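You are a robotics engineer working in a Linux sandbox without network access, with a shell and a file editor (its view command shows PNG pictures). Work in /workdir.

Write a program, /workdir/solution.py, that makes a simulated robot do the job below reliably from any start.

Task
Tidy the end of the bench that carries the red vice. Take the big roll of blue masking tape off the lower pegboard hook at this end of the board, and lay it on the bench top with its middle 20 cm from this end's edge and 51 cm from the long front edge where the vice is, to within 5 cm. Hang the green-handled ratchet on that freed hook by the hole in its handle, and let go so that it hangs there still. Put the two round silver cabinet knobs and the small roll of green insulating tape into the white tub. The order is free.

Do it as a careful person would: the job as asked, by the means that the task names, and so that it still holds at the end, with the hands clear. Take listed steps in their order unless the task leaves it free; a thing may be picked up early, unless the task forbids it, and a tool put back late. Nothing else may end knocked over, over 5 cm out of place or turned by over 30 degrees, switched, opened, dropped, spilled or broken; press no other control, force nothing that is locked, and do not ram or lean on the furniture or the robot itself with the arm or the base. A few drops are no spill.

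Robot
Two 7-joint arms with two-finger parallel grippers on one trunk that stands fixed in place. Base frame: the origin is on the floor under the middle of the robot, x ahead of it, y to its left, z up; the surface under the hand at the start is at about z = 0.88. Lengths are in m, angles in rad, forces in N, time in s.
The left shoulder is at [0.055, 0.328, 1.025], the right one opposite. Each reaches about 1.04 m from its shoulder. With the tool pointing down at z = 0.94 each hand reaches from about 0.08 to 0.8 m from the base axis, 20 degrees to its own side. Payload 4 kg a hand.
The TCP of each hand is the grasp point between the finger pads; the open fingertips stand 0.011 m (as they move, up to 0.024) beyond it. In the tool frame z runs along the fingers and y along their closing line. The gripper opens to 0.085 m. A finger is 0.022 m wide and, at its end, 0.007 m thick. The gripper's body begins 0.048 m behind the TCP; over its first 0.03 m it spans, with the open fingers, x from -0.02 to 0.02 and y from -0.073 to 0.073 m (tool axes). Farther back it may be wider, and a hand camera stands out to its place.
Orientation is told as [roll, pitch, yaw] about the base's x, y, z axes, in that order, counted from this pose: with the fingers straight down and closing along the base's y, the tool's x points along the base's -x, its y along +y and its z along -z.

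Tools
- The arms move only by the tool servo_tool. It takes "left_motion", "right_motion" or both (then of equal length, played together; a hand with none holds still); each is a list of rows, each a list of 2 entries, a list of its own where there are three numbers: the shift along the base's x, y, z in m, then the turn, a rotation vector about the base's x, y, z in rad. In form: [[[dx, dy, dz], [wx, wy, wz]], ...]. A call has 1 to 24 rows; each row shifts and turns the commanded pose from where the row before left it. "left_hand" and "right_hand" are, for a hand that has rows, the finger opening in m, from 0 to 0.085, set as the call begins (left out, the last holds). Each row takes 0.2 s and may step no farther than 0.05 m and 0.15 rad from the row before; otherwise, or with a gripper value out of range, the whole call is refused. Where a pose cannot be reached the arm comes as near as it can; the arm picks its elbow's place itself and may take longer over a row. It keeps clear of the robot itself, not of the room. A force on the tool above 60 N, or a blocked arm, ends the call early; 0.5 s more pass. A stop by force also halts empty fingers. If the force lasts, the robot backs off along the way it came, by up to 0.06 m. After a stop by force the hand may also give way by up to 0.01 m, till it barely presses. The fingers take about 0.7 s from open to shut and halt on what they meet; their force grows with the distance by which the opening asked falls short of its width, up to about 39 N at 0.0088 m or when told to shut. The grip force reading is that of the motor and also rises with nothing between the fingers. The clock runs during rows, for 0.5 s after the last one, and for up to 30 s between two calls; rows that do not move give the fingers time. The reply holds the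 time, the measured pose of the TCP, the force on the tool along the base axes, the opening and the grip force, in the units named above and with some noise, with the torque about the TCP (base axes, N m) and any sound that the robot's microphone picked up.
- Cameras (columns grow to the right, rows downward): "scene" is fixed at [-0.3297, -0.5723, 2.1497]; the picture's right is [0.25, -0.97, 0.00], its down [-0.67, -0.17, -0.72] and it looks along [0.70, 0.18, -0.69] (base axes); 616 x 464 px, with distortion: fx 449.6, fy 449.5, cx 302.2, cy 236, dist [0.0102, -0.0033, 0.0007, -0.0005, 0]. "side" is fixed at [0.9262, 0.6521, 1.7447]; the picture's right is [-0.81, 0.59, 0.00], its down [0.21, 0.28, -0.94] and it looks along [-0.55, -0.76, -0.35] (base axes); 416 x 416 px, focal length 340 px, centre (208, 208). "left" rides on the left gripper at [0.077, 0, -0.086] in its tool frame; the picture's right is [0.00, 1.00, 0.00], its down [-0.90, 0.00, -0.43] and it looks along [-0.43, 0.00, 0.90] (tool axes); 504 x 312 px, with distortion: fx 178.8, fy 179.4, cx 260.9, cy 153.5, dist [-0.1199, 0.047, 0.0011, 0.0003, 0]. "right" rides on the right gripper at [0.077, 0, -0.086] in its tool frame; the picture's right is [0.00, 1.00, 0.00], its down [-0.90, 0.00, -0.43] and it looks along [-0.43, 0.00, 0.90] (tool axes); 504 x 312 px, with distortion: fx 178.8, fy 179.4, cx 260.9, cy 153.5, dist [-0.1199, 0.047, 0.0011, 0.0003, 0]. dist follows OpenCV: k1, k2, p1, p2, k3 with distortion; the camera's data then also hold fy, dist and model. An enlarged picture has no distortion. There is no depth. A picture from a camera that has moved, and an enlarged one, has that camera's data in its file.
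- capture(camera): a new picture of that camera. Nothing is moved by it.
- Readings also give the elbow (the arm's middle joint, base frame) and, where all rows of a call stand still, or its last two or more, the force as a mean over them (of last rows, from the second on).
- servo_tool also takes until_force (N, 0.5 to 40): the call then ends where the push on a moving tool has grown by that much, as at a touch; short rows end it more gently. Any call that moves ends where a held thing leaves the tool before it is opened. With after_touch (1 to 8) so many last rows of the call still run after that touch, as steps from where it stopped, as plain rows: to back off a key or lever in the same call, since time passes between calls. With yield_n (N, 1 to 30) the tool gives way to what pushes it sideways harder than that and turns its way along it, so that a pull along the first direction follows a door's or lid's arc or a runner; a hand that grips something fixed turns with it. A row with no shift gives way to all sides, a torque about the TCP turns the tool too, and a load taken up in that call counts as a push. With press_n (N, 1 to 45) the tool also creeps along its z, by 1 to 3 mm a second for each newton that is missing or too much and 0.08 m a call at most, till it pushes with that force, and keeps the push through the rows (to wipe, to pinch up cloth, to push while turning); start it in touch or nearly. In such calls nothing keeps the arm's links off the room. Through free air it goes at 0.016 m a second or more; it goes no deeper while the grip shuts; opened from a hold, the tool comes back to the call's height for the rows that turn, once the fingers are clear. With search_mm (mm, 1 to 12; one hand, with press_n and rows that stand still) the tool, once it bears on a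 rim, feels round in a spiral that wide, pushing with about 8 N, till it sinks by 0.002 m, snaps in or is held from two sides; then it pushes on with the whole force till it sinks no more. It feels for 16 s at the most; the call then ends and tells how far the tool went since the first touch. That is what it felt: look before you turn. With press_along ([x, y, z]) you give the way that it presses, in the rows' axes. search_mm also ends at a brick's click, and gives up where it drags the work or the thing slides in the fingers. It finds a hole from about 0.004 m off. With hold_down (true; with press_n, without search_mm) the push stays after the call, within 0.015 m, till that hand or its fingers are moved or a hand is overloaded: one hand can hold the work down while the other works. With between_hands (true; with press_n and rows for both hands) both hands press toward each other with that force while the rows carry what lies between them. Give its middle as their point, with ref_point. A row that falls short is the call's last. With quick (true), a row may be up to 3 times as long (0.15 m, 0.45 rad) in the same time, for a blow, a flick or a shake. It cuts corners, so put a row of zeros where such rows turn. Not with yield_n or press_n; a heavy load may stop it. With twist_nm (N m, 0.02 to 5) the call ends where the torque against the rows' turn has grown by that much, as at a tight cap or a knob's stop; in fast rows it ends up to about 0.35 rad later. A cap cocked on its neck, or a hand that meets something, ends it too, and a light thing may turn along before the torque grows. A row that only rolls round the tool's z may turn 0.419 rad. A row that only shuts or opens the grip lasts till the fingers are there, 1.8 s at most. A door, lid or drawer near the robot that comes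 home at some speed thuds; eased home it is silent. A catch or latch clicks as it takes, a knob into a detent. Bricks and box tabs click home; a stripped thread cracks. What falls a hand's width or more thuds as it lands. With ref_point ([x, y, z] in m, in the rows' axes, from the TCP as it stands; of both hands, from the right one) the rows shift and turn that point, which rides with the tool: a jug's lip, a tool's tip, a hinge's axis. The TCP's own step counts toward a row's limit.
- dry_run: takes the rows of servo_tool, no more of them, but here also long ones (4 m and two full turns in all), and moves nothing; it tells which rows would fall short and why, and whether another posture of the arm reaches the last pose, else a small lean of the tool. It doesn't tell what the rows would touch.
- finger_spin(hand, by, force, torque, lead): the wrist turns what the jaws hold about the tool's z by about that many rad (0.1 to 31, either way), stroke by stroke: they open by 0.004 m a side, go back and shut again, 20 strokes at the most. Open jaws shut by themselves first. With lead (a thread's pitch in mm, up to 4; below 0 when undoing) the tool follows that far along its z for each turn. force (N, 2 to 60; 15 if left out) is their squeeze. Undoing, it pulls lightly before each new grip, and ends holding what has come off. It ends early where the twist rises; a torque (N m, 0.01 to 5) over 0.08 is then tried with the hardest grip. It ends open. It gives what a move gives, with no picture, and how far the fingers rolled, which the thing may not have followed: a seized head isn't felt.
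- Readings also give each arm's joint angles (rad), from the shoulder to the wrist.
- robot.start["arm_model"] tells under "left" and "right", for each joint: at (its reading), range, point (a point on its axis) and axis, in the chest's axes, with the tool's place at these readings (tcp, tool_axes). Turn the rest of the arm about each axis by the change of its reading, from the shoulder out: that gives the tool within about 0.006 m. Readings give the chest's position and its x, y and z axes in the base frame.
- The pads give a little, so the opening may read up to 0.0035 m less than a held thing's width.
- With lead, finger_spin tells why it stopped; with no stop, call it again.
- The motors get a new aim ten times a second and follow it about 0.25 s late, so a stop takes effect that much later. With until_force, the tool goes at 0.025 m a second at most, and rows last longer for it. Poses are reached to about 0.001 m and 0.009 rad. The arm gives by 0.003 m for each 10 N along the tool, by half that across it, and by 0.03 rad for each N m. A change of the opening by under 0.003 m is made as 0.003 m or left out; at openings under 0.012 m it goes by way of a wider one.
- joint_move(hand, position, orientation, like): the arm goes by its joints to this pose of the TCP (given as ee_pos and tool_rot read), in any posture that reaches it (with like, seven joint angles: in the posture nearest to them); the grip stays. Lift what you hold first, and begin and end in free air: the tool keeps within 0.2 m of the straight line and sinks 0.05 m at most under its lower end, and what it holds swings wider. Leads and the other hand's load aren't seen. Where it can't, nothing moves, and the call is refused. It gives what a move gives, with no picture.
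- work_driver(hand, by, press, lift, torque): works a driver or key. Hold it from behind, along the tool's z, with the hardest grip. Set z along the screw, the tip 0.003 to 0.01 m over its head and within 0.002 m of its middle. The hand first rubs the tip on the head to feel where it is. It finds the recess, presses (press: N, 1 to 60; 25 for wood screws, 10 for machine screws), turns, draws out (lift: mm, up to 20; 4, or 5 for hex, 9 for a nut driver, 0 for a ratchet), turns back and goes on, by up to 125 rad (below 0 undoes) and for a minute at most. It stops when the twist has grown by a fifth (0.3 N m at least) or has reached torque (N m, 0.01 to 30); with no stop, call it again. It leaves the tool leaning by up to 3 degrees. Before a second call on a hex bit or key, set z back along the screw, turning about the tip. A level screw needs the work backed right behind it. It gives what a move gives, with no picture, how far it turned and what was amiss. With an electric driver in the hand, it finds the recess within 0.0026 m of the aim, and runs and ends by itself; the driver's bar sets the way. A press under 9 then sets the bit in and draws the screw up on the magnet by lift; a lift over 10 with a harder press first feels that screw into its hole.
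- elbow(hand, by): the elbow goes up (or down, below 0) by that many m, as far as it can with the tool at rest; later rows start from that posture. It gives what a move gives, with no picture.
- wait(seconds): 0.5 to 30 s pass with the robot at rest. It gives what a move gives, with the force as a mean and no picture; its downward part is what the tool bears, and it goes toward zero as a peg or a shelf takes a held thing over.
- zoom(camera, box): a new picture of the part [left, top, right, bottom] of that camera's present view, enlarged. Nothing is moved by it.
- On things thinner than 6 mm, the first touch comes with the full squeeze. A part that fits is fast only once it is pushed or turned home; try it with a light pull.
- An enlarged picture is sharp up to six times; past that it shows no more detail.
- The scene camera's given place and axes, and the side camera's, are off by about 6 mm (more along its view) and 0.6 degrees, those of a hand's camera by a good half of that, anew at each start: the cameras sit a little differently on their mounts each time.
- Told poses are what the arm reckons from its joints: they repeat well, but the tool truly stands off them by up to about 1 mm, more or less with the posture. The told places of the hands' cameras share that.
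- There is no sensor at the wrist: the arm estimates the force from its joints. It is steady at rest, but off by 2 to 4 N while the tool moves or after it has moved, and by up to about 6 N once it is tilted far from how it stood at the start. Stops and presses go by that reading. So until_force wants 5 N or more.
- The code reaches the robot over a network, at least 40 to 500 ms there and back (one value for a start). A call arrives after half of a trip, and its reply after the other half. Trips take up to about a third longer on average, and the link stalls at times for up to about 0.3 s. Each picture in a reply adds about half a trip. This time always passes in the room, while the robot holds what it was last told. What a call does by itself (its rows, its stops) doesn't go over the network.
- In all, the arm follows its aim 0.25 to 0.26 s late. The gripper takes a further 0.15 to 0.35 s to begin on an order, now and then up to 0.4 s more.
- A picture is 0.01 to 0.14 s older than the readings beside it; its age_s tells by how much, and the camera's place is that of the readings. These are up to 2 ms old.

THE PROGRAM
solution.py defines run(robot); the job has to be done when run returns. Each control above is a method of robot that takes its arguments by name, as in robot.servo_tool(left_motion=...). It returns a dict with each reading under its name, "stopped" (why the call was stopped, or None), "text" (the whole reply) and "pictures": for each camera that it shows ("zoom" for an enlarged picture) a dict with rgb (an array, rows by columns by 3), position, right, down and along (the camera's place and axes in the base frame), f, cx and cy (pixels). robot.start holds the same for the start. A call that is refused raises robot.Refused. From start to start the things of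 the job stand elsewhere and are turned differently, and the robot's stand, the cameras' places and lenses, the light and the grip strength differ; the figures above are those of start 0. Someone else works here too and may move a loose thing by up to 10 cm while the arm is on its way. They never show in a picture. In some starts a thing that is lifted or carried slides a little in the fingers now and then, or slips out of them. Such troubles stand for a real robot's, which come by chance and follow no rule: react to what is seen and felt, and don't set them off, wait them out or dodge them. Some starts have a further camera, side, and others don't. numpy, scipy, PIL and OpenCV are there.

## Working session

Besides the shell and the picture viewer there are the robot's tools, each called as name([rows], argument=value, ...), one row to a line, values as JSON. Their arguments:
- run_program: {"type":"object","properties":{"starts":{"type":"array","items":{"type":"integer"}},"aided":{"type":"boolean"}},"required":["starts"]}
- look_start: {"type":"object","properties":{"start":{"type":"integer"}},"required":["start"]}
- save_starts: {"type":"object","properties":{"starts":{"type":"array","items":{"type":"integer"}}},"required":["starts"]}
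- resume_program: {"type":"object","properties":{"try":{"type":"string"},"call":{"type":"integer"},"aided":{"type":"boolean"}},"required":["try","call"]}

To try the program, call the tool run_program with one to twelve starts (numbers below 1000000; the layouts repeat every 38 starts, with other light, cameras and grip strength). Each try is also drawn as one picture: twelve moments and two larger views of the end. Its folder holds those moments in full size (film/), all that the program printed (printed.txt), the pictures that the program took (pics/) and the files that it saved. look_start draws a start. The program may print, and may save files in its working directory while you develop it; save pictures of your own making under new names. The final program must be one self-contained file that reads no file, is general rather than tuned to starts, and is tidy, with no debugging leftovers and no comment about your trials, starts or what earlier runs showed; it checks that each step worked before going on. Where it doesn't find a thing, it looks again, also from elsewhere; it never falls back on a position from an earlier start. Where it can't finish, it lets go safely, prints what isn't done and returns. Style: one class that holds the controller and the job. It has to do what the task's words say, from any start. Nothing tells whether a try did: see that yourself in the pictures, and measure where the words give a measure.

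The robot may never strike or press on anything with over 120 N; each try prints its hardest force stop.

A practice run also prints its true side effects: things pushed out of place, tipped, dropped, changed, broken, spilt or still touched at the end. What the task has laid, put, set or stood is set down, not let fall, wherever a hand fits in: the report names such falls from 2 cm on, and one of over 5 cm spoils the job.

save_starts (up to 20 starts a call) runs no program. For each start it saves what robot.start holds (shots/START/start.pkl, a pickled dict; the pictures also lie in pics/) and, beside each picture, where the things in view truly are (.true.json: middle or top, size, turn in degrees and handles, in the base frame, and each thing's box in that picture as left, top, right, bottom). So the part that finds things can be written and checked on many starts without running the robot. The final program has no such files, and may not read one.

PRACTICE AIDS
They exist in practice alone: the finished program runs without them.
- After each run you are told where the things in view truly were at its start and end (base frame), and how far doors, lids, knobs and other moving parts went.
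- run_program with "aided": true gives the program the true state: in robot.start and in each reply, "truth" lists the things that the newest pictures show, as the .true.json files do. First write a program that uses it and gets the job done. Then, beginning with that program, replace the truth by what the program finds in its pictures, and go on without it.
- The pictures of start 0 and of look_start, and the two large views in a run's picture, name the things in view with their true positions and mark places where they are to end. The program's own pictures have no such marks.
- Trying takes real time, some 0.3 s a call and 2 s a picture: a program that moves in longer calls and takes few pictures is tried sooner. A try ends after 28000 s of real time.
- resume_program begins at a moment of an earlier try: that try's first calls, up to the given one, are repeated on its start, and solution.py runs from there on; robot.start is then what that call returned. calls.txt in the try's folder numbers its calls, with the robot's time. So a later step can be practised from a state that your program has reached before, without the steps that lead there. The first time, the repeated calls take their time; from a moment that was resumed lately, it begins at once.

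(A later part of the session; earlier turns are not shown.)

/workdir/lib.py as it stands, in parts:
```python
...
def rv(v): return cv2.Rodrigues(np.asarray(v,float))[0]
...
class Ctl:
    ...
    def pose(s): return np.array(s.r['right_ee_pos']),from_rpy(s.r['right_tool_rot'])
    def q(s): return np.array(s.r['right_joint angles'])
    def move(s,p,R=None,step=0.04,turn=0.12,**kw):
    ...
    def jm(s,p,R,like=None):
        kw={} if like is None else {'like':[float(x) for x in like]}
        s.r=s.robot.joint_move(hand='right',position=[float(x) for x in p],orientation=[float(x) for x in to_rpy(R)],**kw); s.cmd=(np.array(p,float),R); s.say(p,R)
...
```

```bash
cd /workdir && cat vis.py && cat per.py && cat collect1.py && cat truth.py && cat tools.py
```

```text
import numpy as np, cv2, pickle, glob, itertools
from scipy.optimize import least_squares, minimize
from lib import rv, unit
from truth import T
from tools import mos
BENCH=0.88
def view(p,mount=np.zeros(6)):
    A=np.column_stack([p['right'],p['down'],p['along']]).astype(float)
    return dict(rgb=p['rgb'],f=p['f'],centre=np.array([p['cx'],p['cy']]),eye=np.array(p['position'])+A@mount[:3],axes=A@rv(mount[3:]))
def project(v,X):
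    c=(np.asarray(X)-v['eye'])@v['axes']; return v['centre']+v['f']*c[...,:2]/c[...,2:]
def rays(v,uv):
    d=(np.asarray(uv)-v['centre'])/v['f']; return d@v['axes'][:,:2].T+v['axes'][:,2]
def level(v,uv,z):
    d=rays(v,uv); return v['eye']+d*(z-v['eye'][2])/d[...,2:]
def sample(v,im,X,border=np.nan):
    uv=project(v,X).astype(np.float32); return cv2.remap(im,uv[...,0],uv[...,1],cv2.INTER_LINEAR,borderValue=(border,)*4)
def grid(lo,hi,res,z):
    x,y=np.meshgrid(np.arange(lo[0],hi[0],res),np.arange(lo[1],hi[1],res)); return np.dstack([x,y,np.full_like(x,z)])
def calibrate(pics,verbose=False):
    sift=cv2.SIFT_create(600,contrastThreshold=0.008)
    F=[]
    for p in pics:
        k,d=sift.detectAndCompute(cv2.GaussianBlur(p['rgb'][...,0],(0,0),0.8),None); F.append((np.array([a.pt for a in k]),d))
    pairs=[]
    for i,j in itertools.combinations(range(len(pics)),2):
        a,b=level(view(pics[i]),F[i][0],BENCH),level(view(pics[j]),F[j][0],BENCH)
        m=np.array([(x.queryIdx,x.trainIdx) for x in cv2.BFMatcher(crossCheck=True).match(F[i][1],F[j][1])])
        m=m[np.linalg.norm(a[m[:,0]]-b[m[:,1]],axis=1)<0.025]
        if len(m)>5: pairs.append((i,j,F[i][0][m[:,0]],F[j][0][m[:,1]]))
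    def res(x):
        V=[view(p,x) for p in pics]
        return np.concatenate([(level(V[i],a,BENCH)-level(V[j],b,BENCH))[:,:2].ravel() for i,j,a,b in pairs])
    x=np.zeros(6)
    for s in (0.004,0.0015,0.0007): x=least_squares(res,x,loss='cauchy',f_scale=s,x_scale=0.003).x
    r=np.linalg.norm(res(x).reshape(-1,2),axis=1)
    if verbose:
        k=0; n0=sum(len(a) for i,j,a,b in pairs if i==0)
        print('mount',(x[:3]*1000).round(1),np.degrees(x[3:]).round(2),'n',len(r),'inl',(r<0.0015).sum(),'first',(r[:n0]<0.0015).sum(),'med',np.median(r).round(4))
    return x
def datasets():
    for f in sorted(glob.glob('/workdir/runs/0[12][089]_start*/data.pkl'),key=lambda f:int(f.split('start')[1].split('/')[0])):
        s=int(f.split('start')[1].split('/')[0]); yield s,pickle.load(open(f,'rb'))
from vis import *
# fixtures relative to the bench corner: (kind, centre, half sizes)
def bx(lo,hi): lo,hi=np.array(lo),np.array(hi); return ('box',(lo+hi)/2,(hi-lo)/2)
C0=np.array([.2,-.11,.88])
FIX=[bx((.28,-.282,.88),(.40,-.11,.895)),bx((.305,-.28,.88),(.375,-.175,.96)),bx((.285,-.178,.93),(.395,-.105,1.02)),bx((.26,-.11,.89),(.42,.03,.97)),
 bx((.695,-.51,.88),(.845,-.35,.935)),bx((.60,-.35,.972),(.66,-.314,.984)),bx((.593,-.385,1.07),(.667,-.352,1.105)),bx((.622,-.34,.935),(.638,-.322,.98)),
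 ('cyl',np.array([.63,-.43,1.005]),np.array([.023,.095,.095])),('cyl',np.array([.91,-.43,1.005]),np.array([.03,.12,.12])),('cyl',np.array([.77,-.43,1.005]),np.array([.085,.062,.062]))]
def outline(k,c,h):
    if k=='box': return c+h*np.array(list(itertools.product((-1,1),repeat=3)))
    a=np.linspace(0,2*np.pi,24); return c+h*np.array([(s,np.cos(t),np.sin(t)) for s in(-1,1) for t in a])
def ramp(x,a,b): return np.clip((x-a)/(b-a),0,1)
def wood_colour(pics):
    px=np.log(np.vstack([p['rgb'][::4,::4].reshape(-1,3) for p in pics])+6.0)
    warm=px[:,0]-px[:,2]; px=px[(warm>np.median(warm))&(px[:,0]>np.median(px[:,0]))]
    c=np.median(px-px[:,:1],axis=0); return c-[0,-0.36,-0.82]
def prep(p,mount,cast,corner=None):
    v=view(p,mount); L=(np.log(cv2.GaussianBlur(p['rgb'].astype(np.float32),(0,0),0.7)+6)-cast).astype(np.float32)
    free=np.ones(L.shape[:2],np.float32)
    if corner is not None:
        for k,c,h in FIX:
            X=outline(k,c-C0+corner,h+0.002)
            if ((X-v['eye'])@v['axes'][:,2]).min()>0.02: cv2.fillConvexPoly(free,cv2.convexHull(project(v,X).astype(np.int32)),0)
    v['log']=L; v['free']=free; return v
def corner_of(V):
    G=grid((0.0,-0.75),(0.75,0.1),0.002,BENCH); out=[]
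    S=np.array([sample(v,2*v['log'][...,0]-v['log'][...,2],G) for v in V])
    import warnings
    with warnings.catch_warnings():
        warnings.simplefilter('ignore')
        a=np.nanmean(np.clip(S[:,:,3:]-S[:,:,:-3],-0.3,0.3),axis=0)[75:290]; a=np.nan_to_num(a).mean(0)
        i=np.argmax(np.convolve(a,[1,1,1],'same')); x=G[0,i,0]+0.003
        b=np.nanmean(np.clip(S[:,:-3]-S[:,3:],-0.3,0.3),axis=0)[:,i+5:]; b=np.nan_to_num(b).mean(1)
        j=np.argmax(np.convolve(b,[1,1,1],'same')); y=G[j,0,1]+0.003
    return np.array([x,y,BENCH]),(a[i],np.delete(a,range(i-4,i+5)).max(),b[j],np.delete(b,range(j-4,j+5)).max())
def cues(L,name,res):
    r,g,b=L[...,0],L[...,1],L[...,2]
    if name=='green': return ramp(g-np.maximum(r,b),-0.05,0.2)
    if name=='blue': return ramp(b-np.maximum(r,g),-0.05,0.2)
    if name=='grey': return ramp(r-b,0.65,0.4)*ramp(g-r,0.1,0)*ramp(g-r,-0.5,-0.35)
    if name=='dark': return ramp(g,4.35,3.95)*ramp(g-r,0.1,0)*ramp(r-b,0.75,0.5)
    if name=='pale': return ramp(r-b,0.65,0.4)*ramp(g-r,0.1,0)*ramp(g,3.7,4.3)
    if name=='edge':
        d=(cv2.Sobel(L,cv2.CV_32F,1,0)+1j*cv2.Sobel(L,cv2.CV_32F,0,1))/8
        return (d*d).sum(2)/((abs(d)**2).sum(2)+(0.02*res/0.001)**2*3)
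def disc(u,v,a,b): r=np.hypot(u,v); return (r>=a)&(r<b)
def rect(u,v,u0,u1,hv): return (u>=u0)&(u<u1)&(abs(v)<hv)
def ring(u,v,r,w=0.0008): return np.exp(-0.5*((np.hypot(u,v)-r)/w)**2)*np.exp(2j*np.arctan2(v,u))
def frame_(u,v,a,b,w=0.0008): return np.exp(-0.5*((abs(u)-a)/w)**2)*(abs(v)<b)+0j-np.exp(-0.5*((abs(v)-b)/w)**2)*(abs(u)<a)
MODELS={
 'tape':(0.036,0,[('green',0.019,1,lambda u,v:disc(u,v,0.020,0.030)),('green',0.019,-0.7,lambda u,v:disc(u,v,0.012,0.0195)),('green',0.019,-0.3,lambda u,v:disc(u,v,0.032,0.036))]),
 'knob':(0.025,0,[('grey',0.012,0.4,lambda u,v:disc(u,v,0,0.015)),('grey',0.006,-0.4,lambda u,v:disc(u,v,0.019,0.024)),('edge',0.025,0.5,lambda u,v:ring(u,v,0.008)),('edge',0.007,0.5,lambda u,v:ring(u,v,0.0158))]),
 'tub':(0.095,np.pi,[('pale',0.05,0.7,lambda u,v:rect(u,v,-0.065,0.065,0.055)&~rect(u,v,-0.057,0.057,0.047)),('pale',0.05,-0.5,lambda u,v:rect(u,v,-0.072,0.072,0.062)&~rect(u,v,-0.065,0.065,0.055)),('edge',0.05,0.4,lambda u,v:frame_(u,v,0.065,0.055)),('edge',0.05,0.2,lambda u,v:frame_(u,v,0.059,0.049))]),
 'ratchet':(0.11,2*np.pi,[('green',0.016,0.25,lambda u,v:rect(u,v,-0.098,-0.083,0.012)),('green',0.016,0.35,lambda u,v:rect(u,v,-0.0215,0.0035,0.0105)),('green',0.016,-0.3,lambda u,v:rect(u,v,-0.105,0.012,0.02)&~rect(u,v,-0.1,0.0035,0.0115)),('dark',0.014,0.3,lambda u,v:rect(u,v,-0.08,-0.025,0.013)),('edge',0.011,0.3,lambda u,v:ring(u-0.083,v,0.0163)),('edge',0.011,0.2,lambda u,v:-np.exp(-0.5*((abs(v)-0.007)/0.001)**2)*rect(u,v,0.006,0.06,0.02)+0j)]),
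}
def match(V,kind,lo,hi,res,angles=None):
    reach,period,layers=MODELS[kind]; maps={}
    for name,z,_,_ in layers:
        if (name,z) in maps: continue
        G=grid(np.array(lo)-reach,np.array(hi)+reach,res,BENCH+z); num=0; den=0
        for v in V:
            d=G-v['eye']; w=(d[...,2]**2/(d*d).sum(2))**6*cv2.erode(sample(v,v['free'],G,0),np.ones((3,3)))
            num=num+w*cues(sample(v,v['log'],G,0),name,res); den=den+w
        maps[name,z]=(num/(den+1e-4),np.minimum(den/1e-3,1).astype(np.float32))
    n=int(round(reach/res)); k=np.arange(-n,n+1)*res; X,Y=np.meshgrid(k,k)
    if angles is None: angles=np.arange(0,period,0.07) if period else [0.]
    best=None; F=lambda m,K: cv2.filter2D(m.astype(np.float32),-1,K.astype(np.float32))[n:-n,n:-n]
    for a in angles:
        u,v=X*np.cos(a)+Y*np.sin(a),Y*np.cos(a)-X*np.sin(a); S=0
        for name,z,wt,shape in layers:
            K=shape(u,v); m,seen=maps[name,z]; K=K/abs(K).sum()
            if name=='edge': K=K*np.exp(2j*a); s=F(m.real,K.real)+F(m.imag,K.imag)
            else: s=F(m,K)
            S=S+wt*s/np.maximum(F(seen,abs(K)),0.6)
        if best is None: best,ang=S,np.full(S.shape,a)
        else: ang[S>best]=a; best=np.maximum(best,S)
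    return best,ang,G[n:-n,n:-n,:2]
def peaks(best,ang,G,n,apart):
    out=[]; best=best.copy()
    for _ in range(n):
        i=np.unravel_index(best.argmax(),best.shape); out.append((best[i],G[i],ang[i])); best[np.linalg.norm(G-G[i],axis=2)<apart]=-1
    return out
NAME={'tape':'insulating tape','knob':'cabinet knob','tub':'weighing tub','ratchet':'ratchet'}
if __name__=='__main__':
    import time
    M=pickle.load(open('mounts.pkl','rb'))
    for s,d in datasets():
        t0=time.time(); cast=wood_colour(d['survey']); t=T(s)
        c,q=corner_of([prep(p,M[s],cast) for p in d['survey']]); print(s,'corner',((c-C0-t['off'])[:2]*1000).round(0),np.round(q,2),'cast',cast.round(2))
        V=[prep(p,M[s],cast,c) for p in d['survey']]; txt=''
        for kind in MODELS:
            P=peaks(*match(V,kind,c[:2]+[0,-0.66],c[:2]+[0.66,0],0.002),3 if kind=='knob' else 2,0.03 if kind=='knob' else 0.07)
            txt+=' '+kind+' '+' '.join('%.2f(%d)'%(sc,1000*min(np.linalg.norm(xy-x['centre'][:2]) for x in t[NAME[kind]])) for sc,xy,a in P)
        print('    ',txt,'%.1fs'%(time.time()-t0))
def station(eye,target,xdir):
    a=frame(np.asarray(target,float)-eye,xdir)@rv([0,np.radians(8),0])
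    return np.asarray(eye)-a@[0.077,0,-0.086],a
def run(robot):
    np.set_printoptions(precision=4,suppress=True,linewidth=170)
    c=Ctl(robot); Z=1.27; c.quiet=True
    th=robot.start['truth']; th=th['things'] if isinstance(th,dict) else th
    off=np.array([t['top'] for t in th if 'hook' in t['name']][0])-[0.402,-0.761,1.629]
    out={'start':{k:v for k,v in robot.start.items() if k!='pictures'},'lens':c.lens,'survey':[],'close':[],'hook':[]}
    def shot(key,X,k):
        p=c.zoom(X,k); p['pose']=c.pose(); out[key].append(p)
    for e,t,x in [((.46,-.40),(.46,-.40),(-1,0,0)),((.30,-.22),(.30,-.22),(0,-1,0)),((.46,-.22),(.46,-.22),(0,-1,0)),((.61,-.22),(.68,-.22),(0,-1,0)),((.60,-.40),(.66,-.40),(0,-1,0)),((.46,-.40),(.46,-.40),(0,-1,0)),((.30,-.40),(.30,-.40),(0,-1,0)),((.30,-.58),(.30,-.58),(0,-1,0)),((.44,-.57),(.46,-.58),(0,-1,0)),((.56,-.55),(.62,-.58),(0,-1,0))]:
        p,R=station([*e,Z],[*t,0.88],x); c.move(p,R,step=0.05,turn=0.15); shot('survey',[*t,0.88],2)
    for t in th:
        if t['name'] in('cabinet knob','insulating tape','weighing tub','ratchet'):
            X=np.array(t['centre']); e=np.array([min(X[0],0.62),X[1],1.23])
            p,R=station(e,X,(0,-1,0)); c.move(p,R,step=0.05,turn=0.15); shot('close',X,4 if t['name']!='ratchet' else 3); out['close'][-1]['name']=t['name']
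    c.move([0.40,-0.45,1.2],frame([0,0,-1],[0,-1,0]),step=0.05)
    c.move([0.38,-0.55,1.4],frame([0,-1,-0.6],[0,0,1]),step=0.05)
    R=frame([0.2,-1,0.1],[0,0,1])
    for p in ([0.30,-0.58,1.53],[0.38,-0.58,1.53],[0.34,-0.58,1.60]):
        c.move(p,R,step=0.05); shot('hook',off+[0.402,-0.78,1.60],3); shot('hook',off+[0.402,-0.73,1.645],6)
    pickle.dump(out,open('data.pkl','wb'))
import json,numpy as np
def T(s):
    th=json.load(open(f'/workdir/shots/{s%38}/pics/000_right.true.json'))['things']; d={}
    for t in th: d.setdefault(t['name'],[]).append(t)
    h=d['bottom right pegboard hook'][0]['top']; d['off']=np.array([h[0]-0.402,h[1]+0.761,h[2]-1.629]).round(3)
    return d
if __name__=='__main__':
  for s in range(38):
    d=T(s); f=lambda t:'(%.3f %.3f)'%tuple(t['centre'][:2])
    print(s,d['off'],'K',*[f(t) for t in d['cabinet knob']],'G',f(d['insulating tape'][0]),'T',f(d['weighing tub'][0]),int(d['weighing tub'][0]['yaw']),'R',f(d['ratchet'][0]),int(d['ratchet'][0]['yaw']),(np.array(d['masking tape'][0]['centre'])-d['off']).round(3))
  for n in ['ratchet','cabinet knob','insulating tape','weighing tub','masking tape']: print(n,{tuple(t['size']) for s in range(38) for t in T(s)[n]},{t['tilt'] for s in range(38) for t in T(s)[n]})
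import numpy as np, cv2, glob, sys
def mos(L,n,size=None):
    if size: L=[cv2.resize(x,size,interpolation=cv2.INTER_AREA) for x in L]
    h=max(x.shape[0] for x in L); w=max(x.shape[1] for x in L)
    L=[np.pad(x,((0,h-x.shape[0]),(0,w-x.shape[1]),(0,0))) for x in L]
    while len(L)%n: L.append(np.zeros_like(L[0]))
    return np.vstack([np.hstack(L[i:i+n]) for i in range(0,len(L),n)])
def lab(f):
    im=cv2.imread(f); cv2.putText(im,f.split('/')[-1][:-4],(3,14),0,0.45,(0,255,255),1); return im
if __name__=='__main__':
    out,n=sys.argv[1],int(sys.argv[2])
    cv2.imwrite(out,mos([lab(f) for f in sys.argv[3:]],n))
import json
def load(f):
    f=f.replace('.png','').replace('.json','')
    p=json.load(open(f+'.json'))
    for k in ('position','right','down','along','dist'):
        if k in p: p[k]=np.array(p[k],float)
    p['rgb']=cv2.imread(f+'.png')[...,::-1].copy(); return p
def tri(obs):
    from lib import ray,unit,proj
    A=np.zeros((3,3)); b=np.zeros(3)
    for p,uv in obs:
        d=unit(ray(p,uv)); M=np.eye(3)-np.outer(d,d); A+=M; b+=M@p['position']
    X=np.linalg.solve(A,b); return X,[np.round(proj(p,X)-uv,1) for p,uv in obs]
def rect(p,O,e1,e2,r1,r2,res,grid=None,gamma=0.7):
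    from lib import proj
    a=np.arange(r1[0],r1[1],res); b=np.arange(r2[0],r2[1],res)
    X=np.asarray(O)+a[None,:,None]*np.asarray(e1)+b[:,None,None]*np.asarray(e2)
    uv=proj(p,X).astype('float32'); im=cv2.remap(p['rgb'][...,::-1].copy(),uv[...,0],uv[...,1],cv2.INTER_LINEAR)
    im=(255*(im/255.)**gamma).astype('uint8')
    if grid:
        for v in np.arange(np.ceil(r2[0]/grid)*grid,r2[1],grid):
            y=int(round((v-r2[0])/res)); im[min(y,len(b)-1),::3]=(0,255,255); cv2.putText(im,'%d'%round(v*1000),(0,y),0,0.35,(0,255,255))
        for v in np.arange(np.ceil(r1[0]/grid)*grid,r1[1],grid):
            x=int(round((v-r1[0])/res)); im[::3,min(x,len(a)-1)]=(0,255,255); cv2.putText(im,'%d'%round(v*1000),(x,len(b)-3),0,0.35,(0,255,255))
    return im
```

View /workdir/start0/pics/000_scene.png

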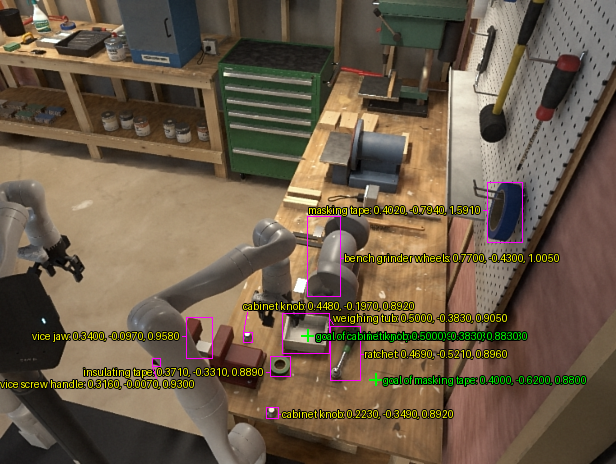

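```bash
cd /workdir && python3 truth.py; ls runs; cat runs/013_start1/calls.txt | tail -30; cat runs/021_*/printed.txt | head -30
```

```text
0 [0. 0. 0.] K (0.448 -0.197) (0.223 -0.349) G (0.371 -0.331) T (0.500 -0.383) -84 R (0.469 -0.521) 169 [ 0.402 -0.794  1.591]
1 [0. 0. 0.] K (0.345 -0.330) (0.451 -0.172) G (0.438 -0.289) T (0.643 -0.212) -114 R (0.396 -0.448) 44 [ 0.402 -0.794  1.591]
2 [0. 0. 0.] K (0.406 -0.387) (0.278 -0.393) G (0.498 -0.139) T (0.461 -0.271) 89 R (0.490 -0.507) 170 [ 0.402 -0.794  1.591]
3 [ 0.05 -0.05  0.  ] K (0.487 -0.228) (0.296 -0.624) G (0.605 -0.369) T (0.675 -0.234) -179 R (0.569 -0.563) 174 [ 0.402 -0.794  1.591]
4 [0. 0. 0.] K (0.231 -0.399) (0.225 -0.304) G (0.599 -0.154) T (0.753 -0.268) 97 R (0.439 -0.361) -135 [ 0.402 -0.794  1.591]
5 [0. 0. 0.] K (0.431 -0.173) (0.254 -0.299) G (0.610 -0.148) T (0.510 -0.286) -106 R (0.545 -0.515) 28 [ 0.402 -0.794  1.591]
6 [0. 0. 0.] K (0.530 -0.507) (0.293 -0.478) G (0.548 -0.348) T (0.689 -0.245) -40 R (0.381 -0.482) 102 [ 0.402 -0.794  1.591]
7 [0. 0. 0.] K (0.364 -0.557) (0.383 -0.405) G (0.616 -0.202) T (0.477 -0.194) -93 R (0.583 -0.575) 91 [ 0.402 -0.794  1.591]
8 [-0.05 -0.05  0.  ] K (0.506 -0.585) (0.211 -0.270) G (0.469 -0.221) T (0.417 -0.366) -124 R (0.319 -0.575) 7 [ 0.402 -0.794  1.591]
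9 [0. 0. 0.] K (0.532 -0.597) (0.451 -0.286) G (0.559 -0.175) T (0.484 -0.407) -68 R (0.390 -0.548) 0 [ 0.402 -0.794  1.591]
10 [-0.05 -0.05  0.  ] K (0.533 -0.540) (0.309 -0.374) G (0.497 -0.278) T (0.410 -0.437) 94 R (0.279 -0.569) -12 [ 0.402 -0.794  1.591]
11 [0. 0. 0.] K (0.234 -0.591) (0.272 -0.312) G (0.433 -0.383) T (0.632 -0.284) -125 R (0.517 -0.468) 0 [ 0.402 -0.794  1.591]
12 [-0.05 -0.05  0.  ] K (0.421 -0.249) (0.204 -0.578) G (0.538 -0.254) T (0.416 -0.380) 0 R (0.406 -0.553) 149 [ 0.402 -0.794  1.591]
13 [0. 0. 0.] K (0.571 -0.319) (0.335 -0.570) G (0.296 -0.399) T (0.510 -0.427) 0 R (0.528 -0.601) 107 [ 0.402 -0.794  1.591]
14 [0. 0. 0.] K (0.555 -0.537) (0.308 -0.408) G (0.438 -0.230) T (0.483 -0.384) -105 R (0.385 -0.551) 172 [ 0.402 -0.794  1.591]
15 [ 0.15 -0.05  0.  ] K (0.366 -0.213) (0.665 -0.463) G (0.793 -0.218) T (0.651 -0.223) -17 R (0.457 -0.502) -26 [ 0.402 -0.794  1.591]
16 [ 0.   -0.05  0.  ] K (0.350 -0.407) (0.220 -0.347) G (0.453 -0.414) T (0.634 -0.311) 26 R (0.481 -0.571) -1 [ 0.402 -0.794  1.591]
17 [-0.05 -0.05  0.  ] K (0.209 -0.506) (0.213 -0.420) G (0.601 -0.215) T (0.501 -0.614) 82 R (0.472 -0.416) 13 [ 0.402 -0.794  1.591]
18 [0. 0. 0.] K (0.232 -0.349) (0.259 -0.414) G (0.594 -0.147) T (0.645 -0.297) -97 R (0.460 -0.499) 20 [ 0.402 -0.794  1.591]
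19 [0. 0. 0.] K (0.376 -0.297) (0.292 -0.616) G (0.487 -0.197) T (0.534 -0.345) -81 R (0.378 -0.502) -171 [ 0.402 -0.794  1.591]
20 [ 0.   -0.05  0.  ] K (0.559 -0.569) (0.222 -0.601) G (0.436 -0.295) T (0.584 -0.373) 12 R (0.306 -0.481) 28 [ 0.402 -0.794  1.591]
21 [0. 0. 0.] K (0.250 -0.402) (0.234 -0.581) G (0.494 -0.165) T (0.480 -0.358) -27 R (0.462 -0.505) 22 [ 0.402 -0.794  1.591]
22 [ 0.   -0.05  0.  ] K (0.549 -0.580) (0.228 -0.251) G (0.504 -0.290) T (0.640 -0.321) 9 R (0.433 -0.550) -131 [ 0.402 -0.794  1.591]
23 [0. 0. 0.] K (0.283 -0.572) (0.238 -0.500) G (0.444 -0.198) T (0.467 -0.343) 83 R (0.381 -0.490) 18 [ 0.402 -0.794  1.591]
24 [-0.05 -0.05  0.  ] K (0.371 -0.347) (0.279 -0.551) G (0.386 -0.202) T (0.580 -0.364) 12 R (0.470 -0.573) -25 [ 0.402 -0.794  1.591]
25 [ 0.   -0.05  0.  ] K (0.245 -0.307) (0.236 -0.436) G (0.695 -0.274) T (0.541 -0.331) -72 R (0.414 -0.575) 10 [ 0.402 -0.794  1.591]
26 [0. 0. 0.] K (0.405 -0.422) (0.424 -0.254) G (0.685 -0.329) T (0.571 -0.234) -80 R (0.417 -0.534) 163 [ 0.402 -0.794  1.591]
27 [0. 0. 0.] K (0.443 -0.558) (0.244 -0.262) G (0.557 -0.223) T (0.435 -0.369) 98 R (0.306 -0.508) -16 [ 0.402 -0.794  1.591]
28 [0. 0. 0.] K (0.511 -0.545) (0.420 -0.463) G (0.558 -0.161) T (0.529 -0.307) 108 R (0.370 -0.518) 0 [ 0.402 -0.794  1.591]
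29 [0. 0. 0.] K (0.230 -0.417) (0.368 -0.534) G (0.656 -0.224) T (0.523 -0.305) -16 R (0.380 -0.457) 0 [ 0.402 -0.794  1.591]
30 [0. 0. 0.] K (0.558 -0.407) (0.261 -0.260) G (0.519 -0.224) T (0.680 -0.271) -25 R (0.359 -0.478) 40 [ 0.402 -0.794  1.591]
31 [ 0.   -0.05  0.  ] K (0.251 -0.311) (0.438 -0.549) G (0.537 -0.219) T (0.532 -0.355) -20 R (0.548 -0.624) 61 [ 0.402 -0.794  1.591]
32 [0. 0. 0.] K (0.272 -0.492) (0.421 -0.314) G (0.699 -0.142) T (0.604 -0.298) 122 R (0.523 -0.574) 103 [ 0.402 -0.794  1.591]
33 [ 0.   -0.05  0.  ] K (0.315 -0.475) (0.319 -0.359) G (0.500 -0.212) T (0.465 -0.395) -36 R (0.467 -0.600) 14 [ 0.402 -0.794  1.591]
34 [0. 0. 0.] K (0.264 -0.325) (0.261 -0.403) G (0.459 -0.240) T (0.490 -0.499) -112 R (0.301 -0.548) 7 [ 0.402 -0.794  1.591]
35 [ 0.05 -0.05  0.  ] K (0.517 -0.222) (0.356 -0.484) G (0.634 -0.211) T (0.576 -0.365) -157 R (0.484 -0.590) -22 [ 0.402 -0.794  1.591]
36 [0. 0. 0.] K (0.295 -0.539) (0.287 -0.481) G (0.232 -0.165) T (0.427 -0.369) 109 R (0.443 -0.544) 178 [ 0.402 -0.794  1.591]
37 [0. 0. 0.] K (0.248 -0.280) (0.504 -0.478) G (0.549 -0.146) T (0.494 -0.350) -73 R (0.349 -0.564) 1 [ 0.402 -0.794  1.591]
ratchet {(0.199, 0.034, 0.032)} {0}
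cabinet knob {(0.032, 0.031, 0.025)} {0}
insulating tape {(0.062, 0.062, 0.019)} {0}
weighing tub {(0.13, 0.11, 0.05)} {0}
masking tape {(0.112, 0.112, 0.025)} {93}
003_start1
004_start1
005_start1
006_start1
007_start1
008_start1
009_start1
010_start1
011_start1
012_start1
013_start1
014_start1
015_start1
016_start1
017_start1
018_start0
018_start15
018_start8
019_start1
019_start10
019_start12
019_start13
019_start17
019_start2
019_start20
019_start22
019_start3
019_start4
019_start5
019_start7
020_start1
021_start1
55 64.5 s zoom
56 64.7 s zoom
57 65.9 s servo_tool
58 67.1 s wait
59 67.2 s zoom
60 67.5 s zoom
61 68.6 s servo_tool
62 69.8 s wait
63 70.0 s zoom
64 70.2 s zoom
65 71.3 s servo_tool
66 72.5 s wait
67 72.7 s zoom
68 72.9 s zoom
69 74.0 s servo_tool
70 75.2 s wait
71 75.3 s zoom
72 75.6 s zoom
73 77.3 s servo_tool
74 78.5 s wait
75 78.7 s zoom
76 78.9 s zoom
77 81.5 s servo_tool
78 82.6 s wait
79 82.8 s zoom
80 83.0 s zoom
81 85.6 s servo_tool
82 86.7 s wait
83 86.9 s zoom
84 87.1 s zoom
grip 0.0164 0.0 None
grip 0.0504 0.0 None
grip 0.0851 0.0 None
```

```bash
cd /workdir && cat > e.py <<'EOF'
def run(robot):
    np.set_printoptions(precision=3,suppress=True,linewidth=170)
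    c=Ctl(robot)
    print(np.array(robot.start['arm_model']['right']['axis']).round(2).tolist(), list(robot.start.keys()))
    def TA(h,l): return rv([0,0,h])@np.array([[np.cos(l),0,np.sin(l)],[0,-1,0],[np.sin(l),0,-np.cos(l)]])
    def st(t): print(t,c.pose()[0],c.q(),c.r['right_elbow'])
    c.quiet=True
    c.jm([0.42,-0.38,1.16],TA(-1.57,0),like=[0,0.2,0,1.4,0,1.6,0]); st('jm')
    r=robot.dry_run(right_motion=[[[-0.2,0,0],[0,0,0]],[[0,0,-0.2],[0,0,0]]]); print({k:v for k,v in r.items() if k!='pictures'})
    r=robot.dry_run(right_motion=[[[0.1,0,0],[0,0,0]],[[0.6,0,0],[0,0,0]]]); print({k:v for k,v in r.items() if k!='pictures'})
    for p,h in [([.25,-.38,1.1],-1.57),([.22,-.35,.95],-1.57),([.25,-.38,1.1],0),([.5,-.2,1.12],1.57),([.7,-.2,1.0],1.57),([.5,-.2,1.12],0),([.25,-.6,1.12],-1.57),([.25,-.6,.95],-1.57),([.5,-.6,1.0],0)]:
        c.move(p,TA(h,0),step=0.05,turn=0.15); st('mv')
    c.r=robot.elbow(hand='right',by=0.2); st('el')
    c.move([.5,-.62,1.0],TA(-1.57,0)); c.move([.5,-.62,.97],TA(-1.57,.96)); st('tilt')
    c.r=robot.elbow(hand='right',by=0.2); st('el')
EOF
cat lib.py e.py > solution.py
```

```text
(no output)
```

run_program(starts=[1])

```text
start 1: the program ran to its end; ended at 43 s after 16 calls; force stops 0; side effects: none; picture: runs/022_start1/film.png
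truly, at the start (base frame, m): masking tape middle [0.402, -0.794, 1.591], turned -11.0 degrees; ratchet middle [0.396, -0.448, 0.896], turned 44.0 degrees; bottom right pegboard hook top [0.402, -0.761, 1.629], turned 180.0 degrees; insulating tape middle [0.438, -0.289, 0.889], turned -11.0 degrees; weighing tub inside top [0.643, -0.212, 0.883], turned -114.0 degrees; cabinet knob middle [0.345, -0.33, 0.892], turned -28.0 degrees; cabinet knob middle [0.451, -0.172, 0.892], turned -45.0 degrees; vice jaw middle [0.34, -0.097, 0.958], slid to 0.0 (shut 0.0, open 0.064); weighing tub middle [0.643, -0.212, 0.905], turned -114.0 degrees; vice screw handle middle [0.316, -0.007, 0.93], turned to 0.0 degrees (shut 0.0, open 3840.0); bench grinder wheels middle [0.77, -0.43, 1.005], turned to 0.0 degrees (shut 0.0, open 180.0)
truly, at the end (base frame, m): masking tape middle [0.402, -0.794, 1.591], turned -11.0 degrees; ratchet middle [0.396, -0.448, 0.896], turned 44.0 degrees; bottom right pegboard hook top [0.402, -0.761, 1.629], turned 180.0 degrees; insulating tape middle [0.438, -0.289, 0.889], turned -11.0 degrees; weighing tub inside top [0.643, -0.212, 0.883], turned -114.0 degrees; cabinet knob middle [0.345, -0.33, 0.892], turned -28.0 degrees; cabinet knob middle [0.451, -0.172, 0.892], turned -45.0 degrees; bench grinder wheels middle [0.77, -0.43, 1.005], turned to 0.0 degrees (shut 0.0, open 180.0); bench grinder switch middle [0.77, -0.355, 0.908], turned to -7.0 degrees (shut -7.0, open 7.0); vice screw handle middle [0.316, -0.007, 0.93], turned to 0.0 degrees (shut 0.0, open 3840.0); weighing tub middle [0.643, -0.212, 0.905], turned -114.0 degrees
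truly, parts that move: vice jaw slides from 0 (shut) to 64 (open) mm: 0 at the start, 0 to 0 on the way, 0 at the end; vice screw handle turns from 0 (shut) to 3840 (open) degrees: 0 at the start, 0 to 0 on the way, 0 at the end; bench grinder wheels turns from 0 (shut) to 180 (open) degrees: 0 at the start, 0 to 0 on the way, 0 at the end; bench grinder switch turns from -7 (shut) to 7 (open) degrees: -7 at the start, -7 to -7 on the way, -7 at the end
[[0.0, 0.0, 1.0], [0.94, -0.34, 0.0], [-0.13, -0.35, -0.93], [0.53, 0.77, -0.36], [-0.84, 0.53, -0.09], [0.54, 0.84, 0.0], [-0.0, 0.0, 1.0]] ['stopped', 'text', 'clock', 'left_ee_pos', 'left_tool_rot', 'left_contact_force', 'left_torque', 'left_opening', 'left_gripper_force', 'left_joint angles', 'left_elbow', 'right_ee_pos', 'right_tool_rot', 'right_contact_force', 'right_torque', 'right_opening', 'right_gripper_force', 'right_joint angles', 'right_elbow', 'chest position', 'chest axes', 'pictures', 'arm_model']
jm [ 0.42 -0.38  1.16] [ 0.801  0.19   1.189  1.389 -0.175  1.682 -1.21 ] [0.1261, -0.275, 1.4369]
{'stopped': None, 'text': 'every row is in reach', 'every row is in reach': ''}
{'stopped': None, 'text': 'right hand would fall short: row 2 (row 2: joint 6 at its end (1 is at the shoulder); short by 0.488 m and 0.0 rad; no clear posture reaches the last pose from here)', 'right hand would fall short': 'row 2 (row 2: joint 6 at its end (1 is at the shoulder); short by 0.488 m and 0.0 rad; no clear posture reaches the last pose from here)'}
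mv [ 0.25 -0.38  1.1 ] [ 0.874 -0.45   0.646  1.932  0.265  1.58  -1.848] [-0.0501, -0.472, 1.4048]
mv [ 0.221 -0.349  0.95 ] [ 0.894 -0.382  0.707  2.414  0.284  1.044 -1.943] [-0.031, -0.454, 1.4171]
mv [ 0.249 -0.38   1.1  ] [ 1.456 -0.714  0.714  1.934  0.45   1.765 -0.78 ] [0.035, -0.6008, 1.3458]
mv [ 0.499 -0.199  1.119] [ 2.735 -0.873  1.332  1.213  0.937  1.981  0.543] [0.3569, -0.446, 1.3002]
mv [ 0.698 -0.2    1.   ] [ 3.067 -1.136  1.684  0.555  1.241  1.88   1.061] [0.4389, -0.3461, 1.2079]
mv [ 0.497 -0.2    1.12 ] [ 2.704 -0.576  1.827  1.239  0.567  1.709 -0.742] [0.2679, -0.413, 1.3809]
mv [ 0.248 -0.601  1.12 ] [ 0.901 -0.421  1.36   1.613  0.41   1.621 -1.108] [-0.0349, -0.466, 1.4121]
mv [ 0.248 -0.601  0.95 ] [ 1.086 -0.536  1.656  2.037  0.597  1.133 -1.265] [-0.0271, -0.5209, 1.3899]
mv [ 0.497 -0.6    0.999] [ 1.922 -0.929  1.66   1.335  0.929  1.639 -0.108] [0.1859, -0.6391, 1.2819]
el [ 0.497 -0.6    0.999] [ 2.279 -0.55   2.693  1.323  0.236  1.319  0.414] [0.2151, -0.4841, 1.385]
tilt [ 0.498 -0.62   0.97 ] [ 2.585 -0.651  2.512  1.847  1.419  1.372 -2.37 ] [0.2831, -0.449, 1.3618]
el [ 0.498 -0.62   0.97 ] [ 2.829 -0.581  2.889  1.836  1.297  1.169 -2.309] [0.2839, -0.3839, 1.3769]
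```

```bash
cd /workdir && cat > e.py <<'EOF'
def run(robot):
    np.set_printoptions(precision=2,suppress=True,linewidth=170)
    c=Ctl(robot)
    def TA(h,l): return rv([0,0,h])@np.array([[np.cos(l),0,np.sin(l)],[0,-1,0],[np.sin(l),0,-np.cos(l)]])
    def st(t): print(t,c.pose()[0],c.q(),np.array(c.r['right_elbow']),c.r['clock'])
    c.quiet=True
    c.jm([0.42,-0.38,1.16],TA(-1.57,0),like=[-0.14,0.2,0,1.4,0,1.6,-1.43]); st('jm')
    c.move([0.42,-0.38,1.16],TA(0,0),turn=0.4); st('roll')
    c.move([0.42,-0.38,1.16],TA(1.57,0),turn=0.4); st('roll')
    c.jm([0.42,-0.38,1.16],TA(-1.57,0),like=[-0.14,0.2,0,1.4,0,1.6,-1.43]); st('jm')
    for p in [[.25,-.38,1.1],[.22,-.35,.95],[.25,-.38,1.1],[.5,-.2,1.12],[.7,-.2,1.0],[.5,-.2,1.12],[.25,-.6,1.12],[.25,-.6,.95],[.5,-.6,1.0]]:
        c.move(p,step=0.05,turn=0.15); st('mv')
    c.move([.5,-.62,.97],TA(-1.57,.96)); st('tilt')
    c.r=robot.elbow(hand='right',by=0.2); st('el')
EOF
cat lib.py e.py > solution.py
```

```text
(no output)
```

run_program(starts=[1])

```text
start 1: the program ran to its end; ended at 42 s after 15 calls; force stops 0; side effects: none; picture: runs/023_start1/film.png
truly, at the start (base frame, m): masking tape middle [0.402, -0.794, 1.591], turned -11.0 degrees; ratchet middle [0.396, -0.448, 0.896], turned 44.0 degrees; bottom right pegboard hook top [0.402, -0.761, 1.629], turned 180.0 degrees; insulating tape middle [0.438, -0.289, 0.889], turned -11.0 degrees; weighing tub inside top [0.643, -0.212, 0.883], turned -114.0 degrees; cabinet knob middle [0.345, -0.33, 0.892], turned -28.0 degrees; cabinet knob middle [0.451, -0.172, 0.892], turned -45.0 degrees; vice jaw middle [0.34, -0.097, 0.958], slid to 0.0 (shut 0.0, open 0.064); weighing tub middle [0.643, -0.212, 0.905],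 turned -114.0 degrees; vice screw handle middle [0.316, -0.007, 0.93], turned to 0.0 degrees (shut 0.0, open 3840.0); bench grinder wheels middle [0.77, -0.43, 1.005], turned to 0.0 degrees (shut 0.0, open 180.0)
truly, at the end (base frame, m): masking tape middle [0.402, -0.794, 1.591], turned -11.0 degrees; ratchet middle [0.396, -0.448, 0.896], turned 44.0 degrees; bottom right pegboard hook top [0.402, -0.761, 1.629], turned 180.0 degrees; insulating tape middle [0.438, -0.289, 0.889], turned -11.0 degrees; weighing tub inside top [0.643, -0.212, 0.883], turned -114.0 degrees; cabinet knob middle [0.345, -0.33, 0.892], turned -28.0 degrees; cabinet knob middle [0.451, -0.172, 0.892], turned -45.0 degrees; bench grinder wheels middle [0.77, -0.43, 1.005], turned to 0.0 degrees (shut 0.0, open 180.0); bench grinder switch middle [0.77, -0.355, 0.908], turned to -7.0 degrees (shut -7.0, open 7.0); vice screw handle middle [0.316, -0.007, 0.93], turned to 0.0 degrees (shut 0.0, open 3840.0); weighing tub middle [0.643, -0.212, 0.905], turned -114.0 degrees
truly, parts that move: vice jaw slides from 0 (shut) to 64 (open) mm: 0 at the start, 0 to 0 on the way, 0 at the end; vice screw handle turns from 0 (shut) to 3840 (open) degrees: 0 at the start, 0 to 0 on the way, 0 at the end; bench grinder wheels turns from 0 (shut) to 180 (open) degrees: 0 at the start, 0 to 0 on the way, 0 at the end; bench grinder switch turns from -7 (shut) to 7 (open) degrees: -7 at the start, -7 to -7 on the way, -7 at the end
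jm [ 0.42 -0.38  1.16] [-0.17  0.12 -0.04  1.37  0.    1.66 -1.43] [ 0.11 -0.34  1.44] 5.2
roll [ 0.42 -0.38  1.16] [-1.    0.27 -1.17  1.34  0.26  1.69 -0.12] [ 0.11 -0.43  1.43] 7.3
roll [ 0.42 -0.38  1.16] [-1.07  0.54 -1.67  1.34  0.55  1.82  1.11] [ 0.15 -0.52  1.39] 9.3
jm [ 0.42 -0.38  1.16] [-0.18  0.12 -0.04  1.36  0.    1.66 -1.43] [ 0.11 -0.34  1.44] 17.4
mv [ 0.25 -0.38  1.1 ] [-0.24 -0.28  0.02  1.91  0.01  1.51 -1.31] [-0.05 -0.31  1.43] 19.6
mv [ 0.22 -0.35  0.95] [-0.23 -0.24 -0.07  2.4  -0.02  0.99 -1.4 ] [-0.04 -0.31  1.43] 21.1
mv [ 0.25 -0.38  1.1 ] [-0.25 -0.28  0.01  1.92  0.    1.51 -1.31] [-0.06 -0.31  1.43] 22.5
mv [ 0.5  -0.2   1.12] [ 0.09  0.37 -0.3   1.18  0.1   1.61 -1.94] [ 0.21 -0.32  1.42] 25.4
mv [ 0.7 -0.2  1. ] [ 0.15  0.96 -0.2   0.49  0.16  1.7  -1.81] [ 0.4  -0.28  1.27] 27.1
mv [ 0.5  -0.2   1.12] [ 0.11  0.37 -0.27  1.18  0.09  1.61 -1.93] [ 0.21 -0.32  1.42] 29.5
mv [ 0.25 -0.6   1.12] [-0.66  0.03  0.32  1.59 -0.01  1.52 -0.59] [ 0.07 -0.34  1.45] 32.3
mv [ 0.25 -0.6   0.95] [-0.68  0.17  0.33  2.01 -0.07  0.96 -0.53] [ 0.11 -0.38  1.44] 34.5
mv [ 0.5 -0.6  1. ] [-0.44  0.53  0.2   1.3  -0.1   1.32 -0.93] [ 0.25 -0.43  1.39] 37.2
tilt [ 0.5  -0.62  0.97] [ 0.36  0.64  0.66  1.84  0.86  0.79 -2.04] [ 0.3  -0.25  1.36] 40.4
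el [ 0.5  -0.62  0.97] [ 0.12  0.58  0.3   1.83  1.06  0.95 -2.2 ] [ 0.29 -0.31  1.38] 42.0
```

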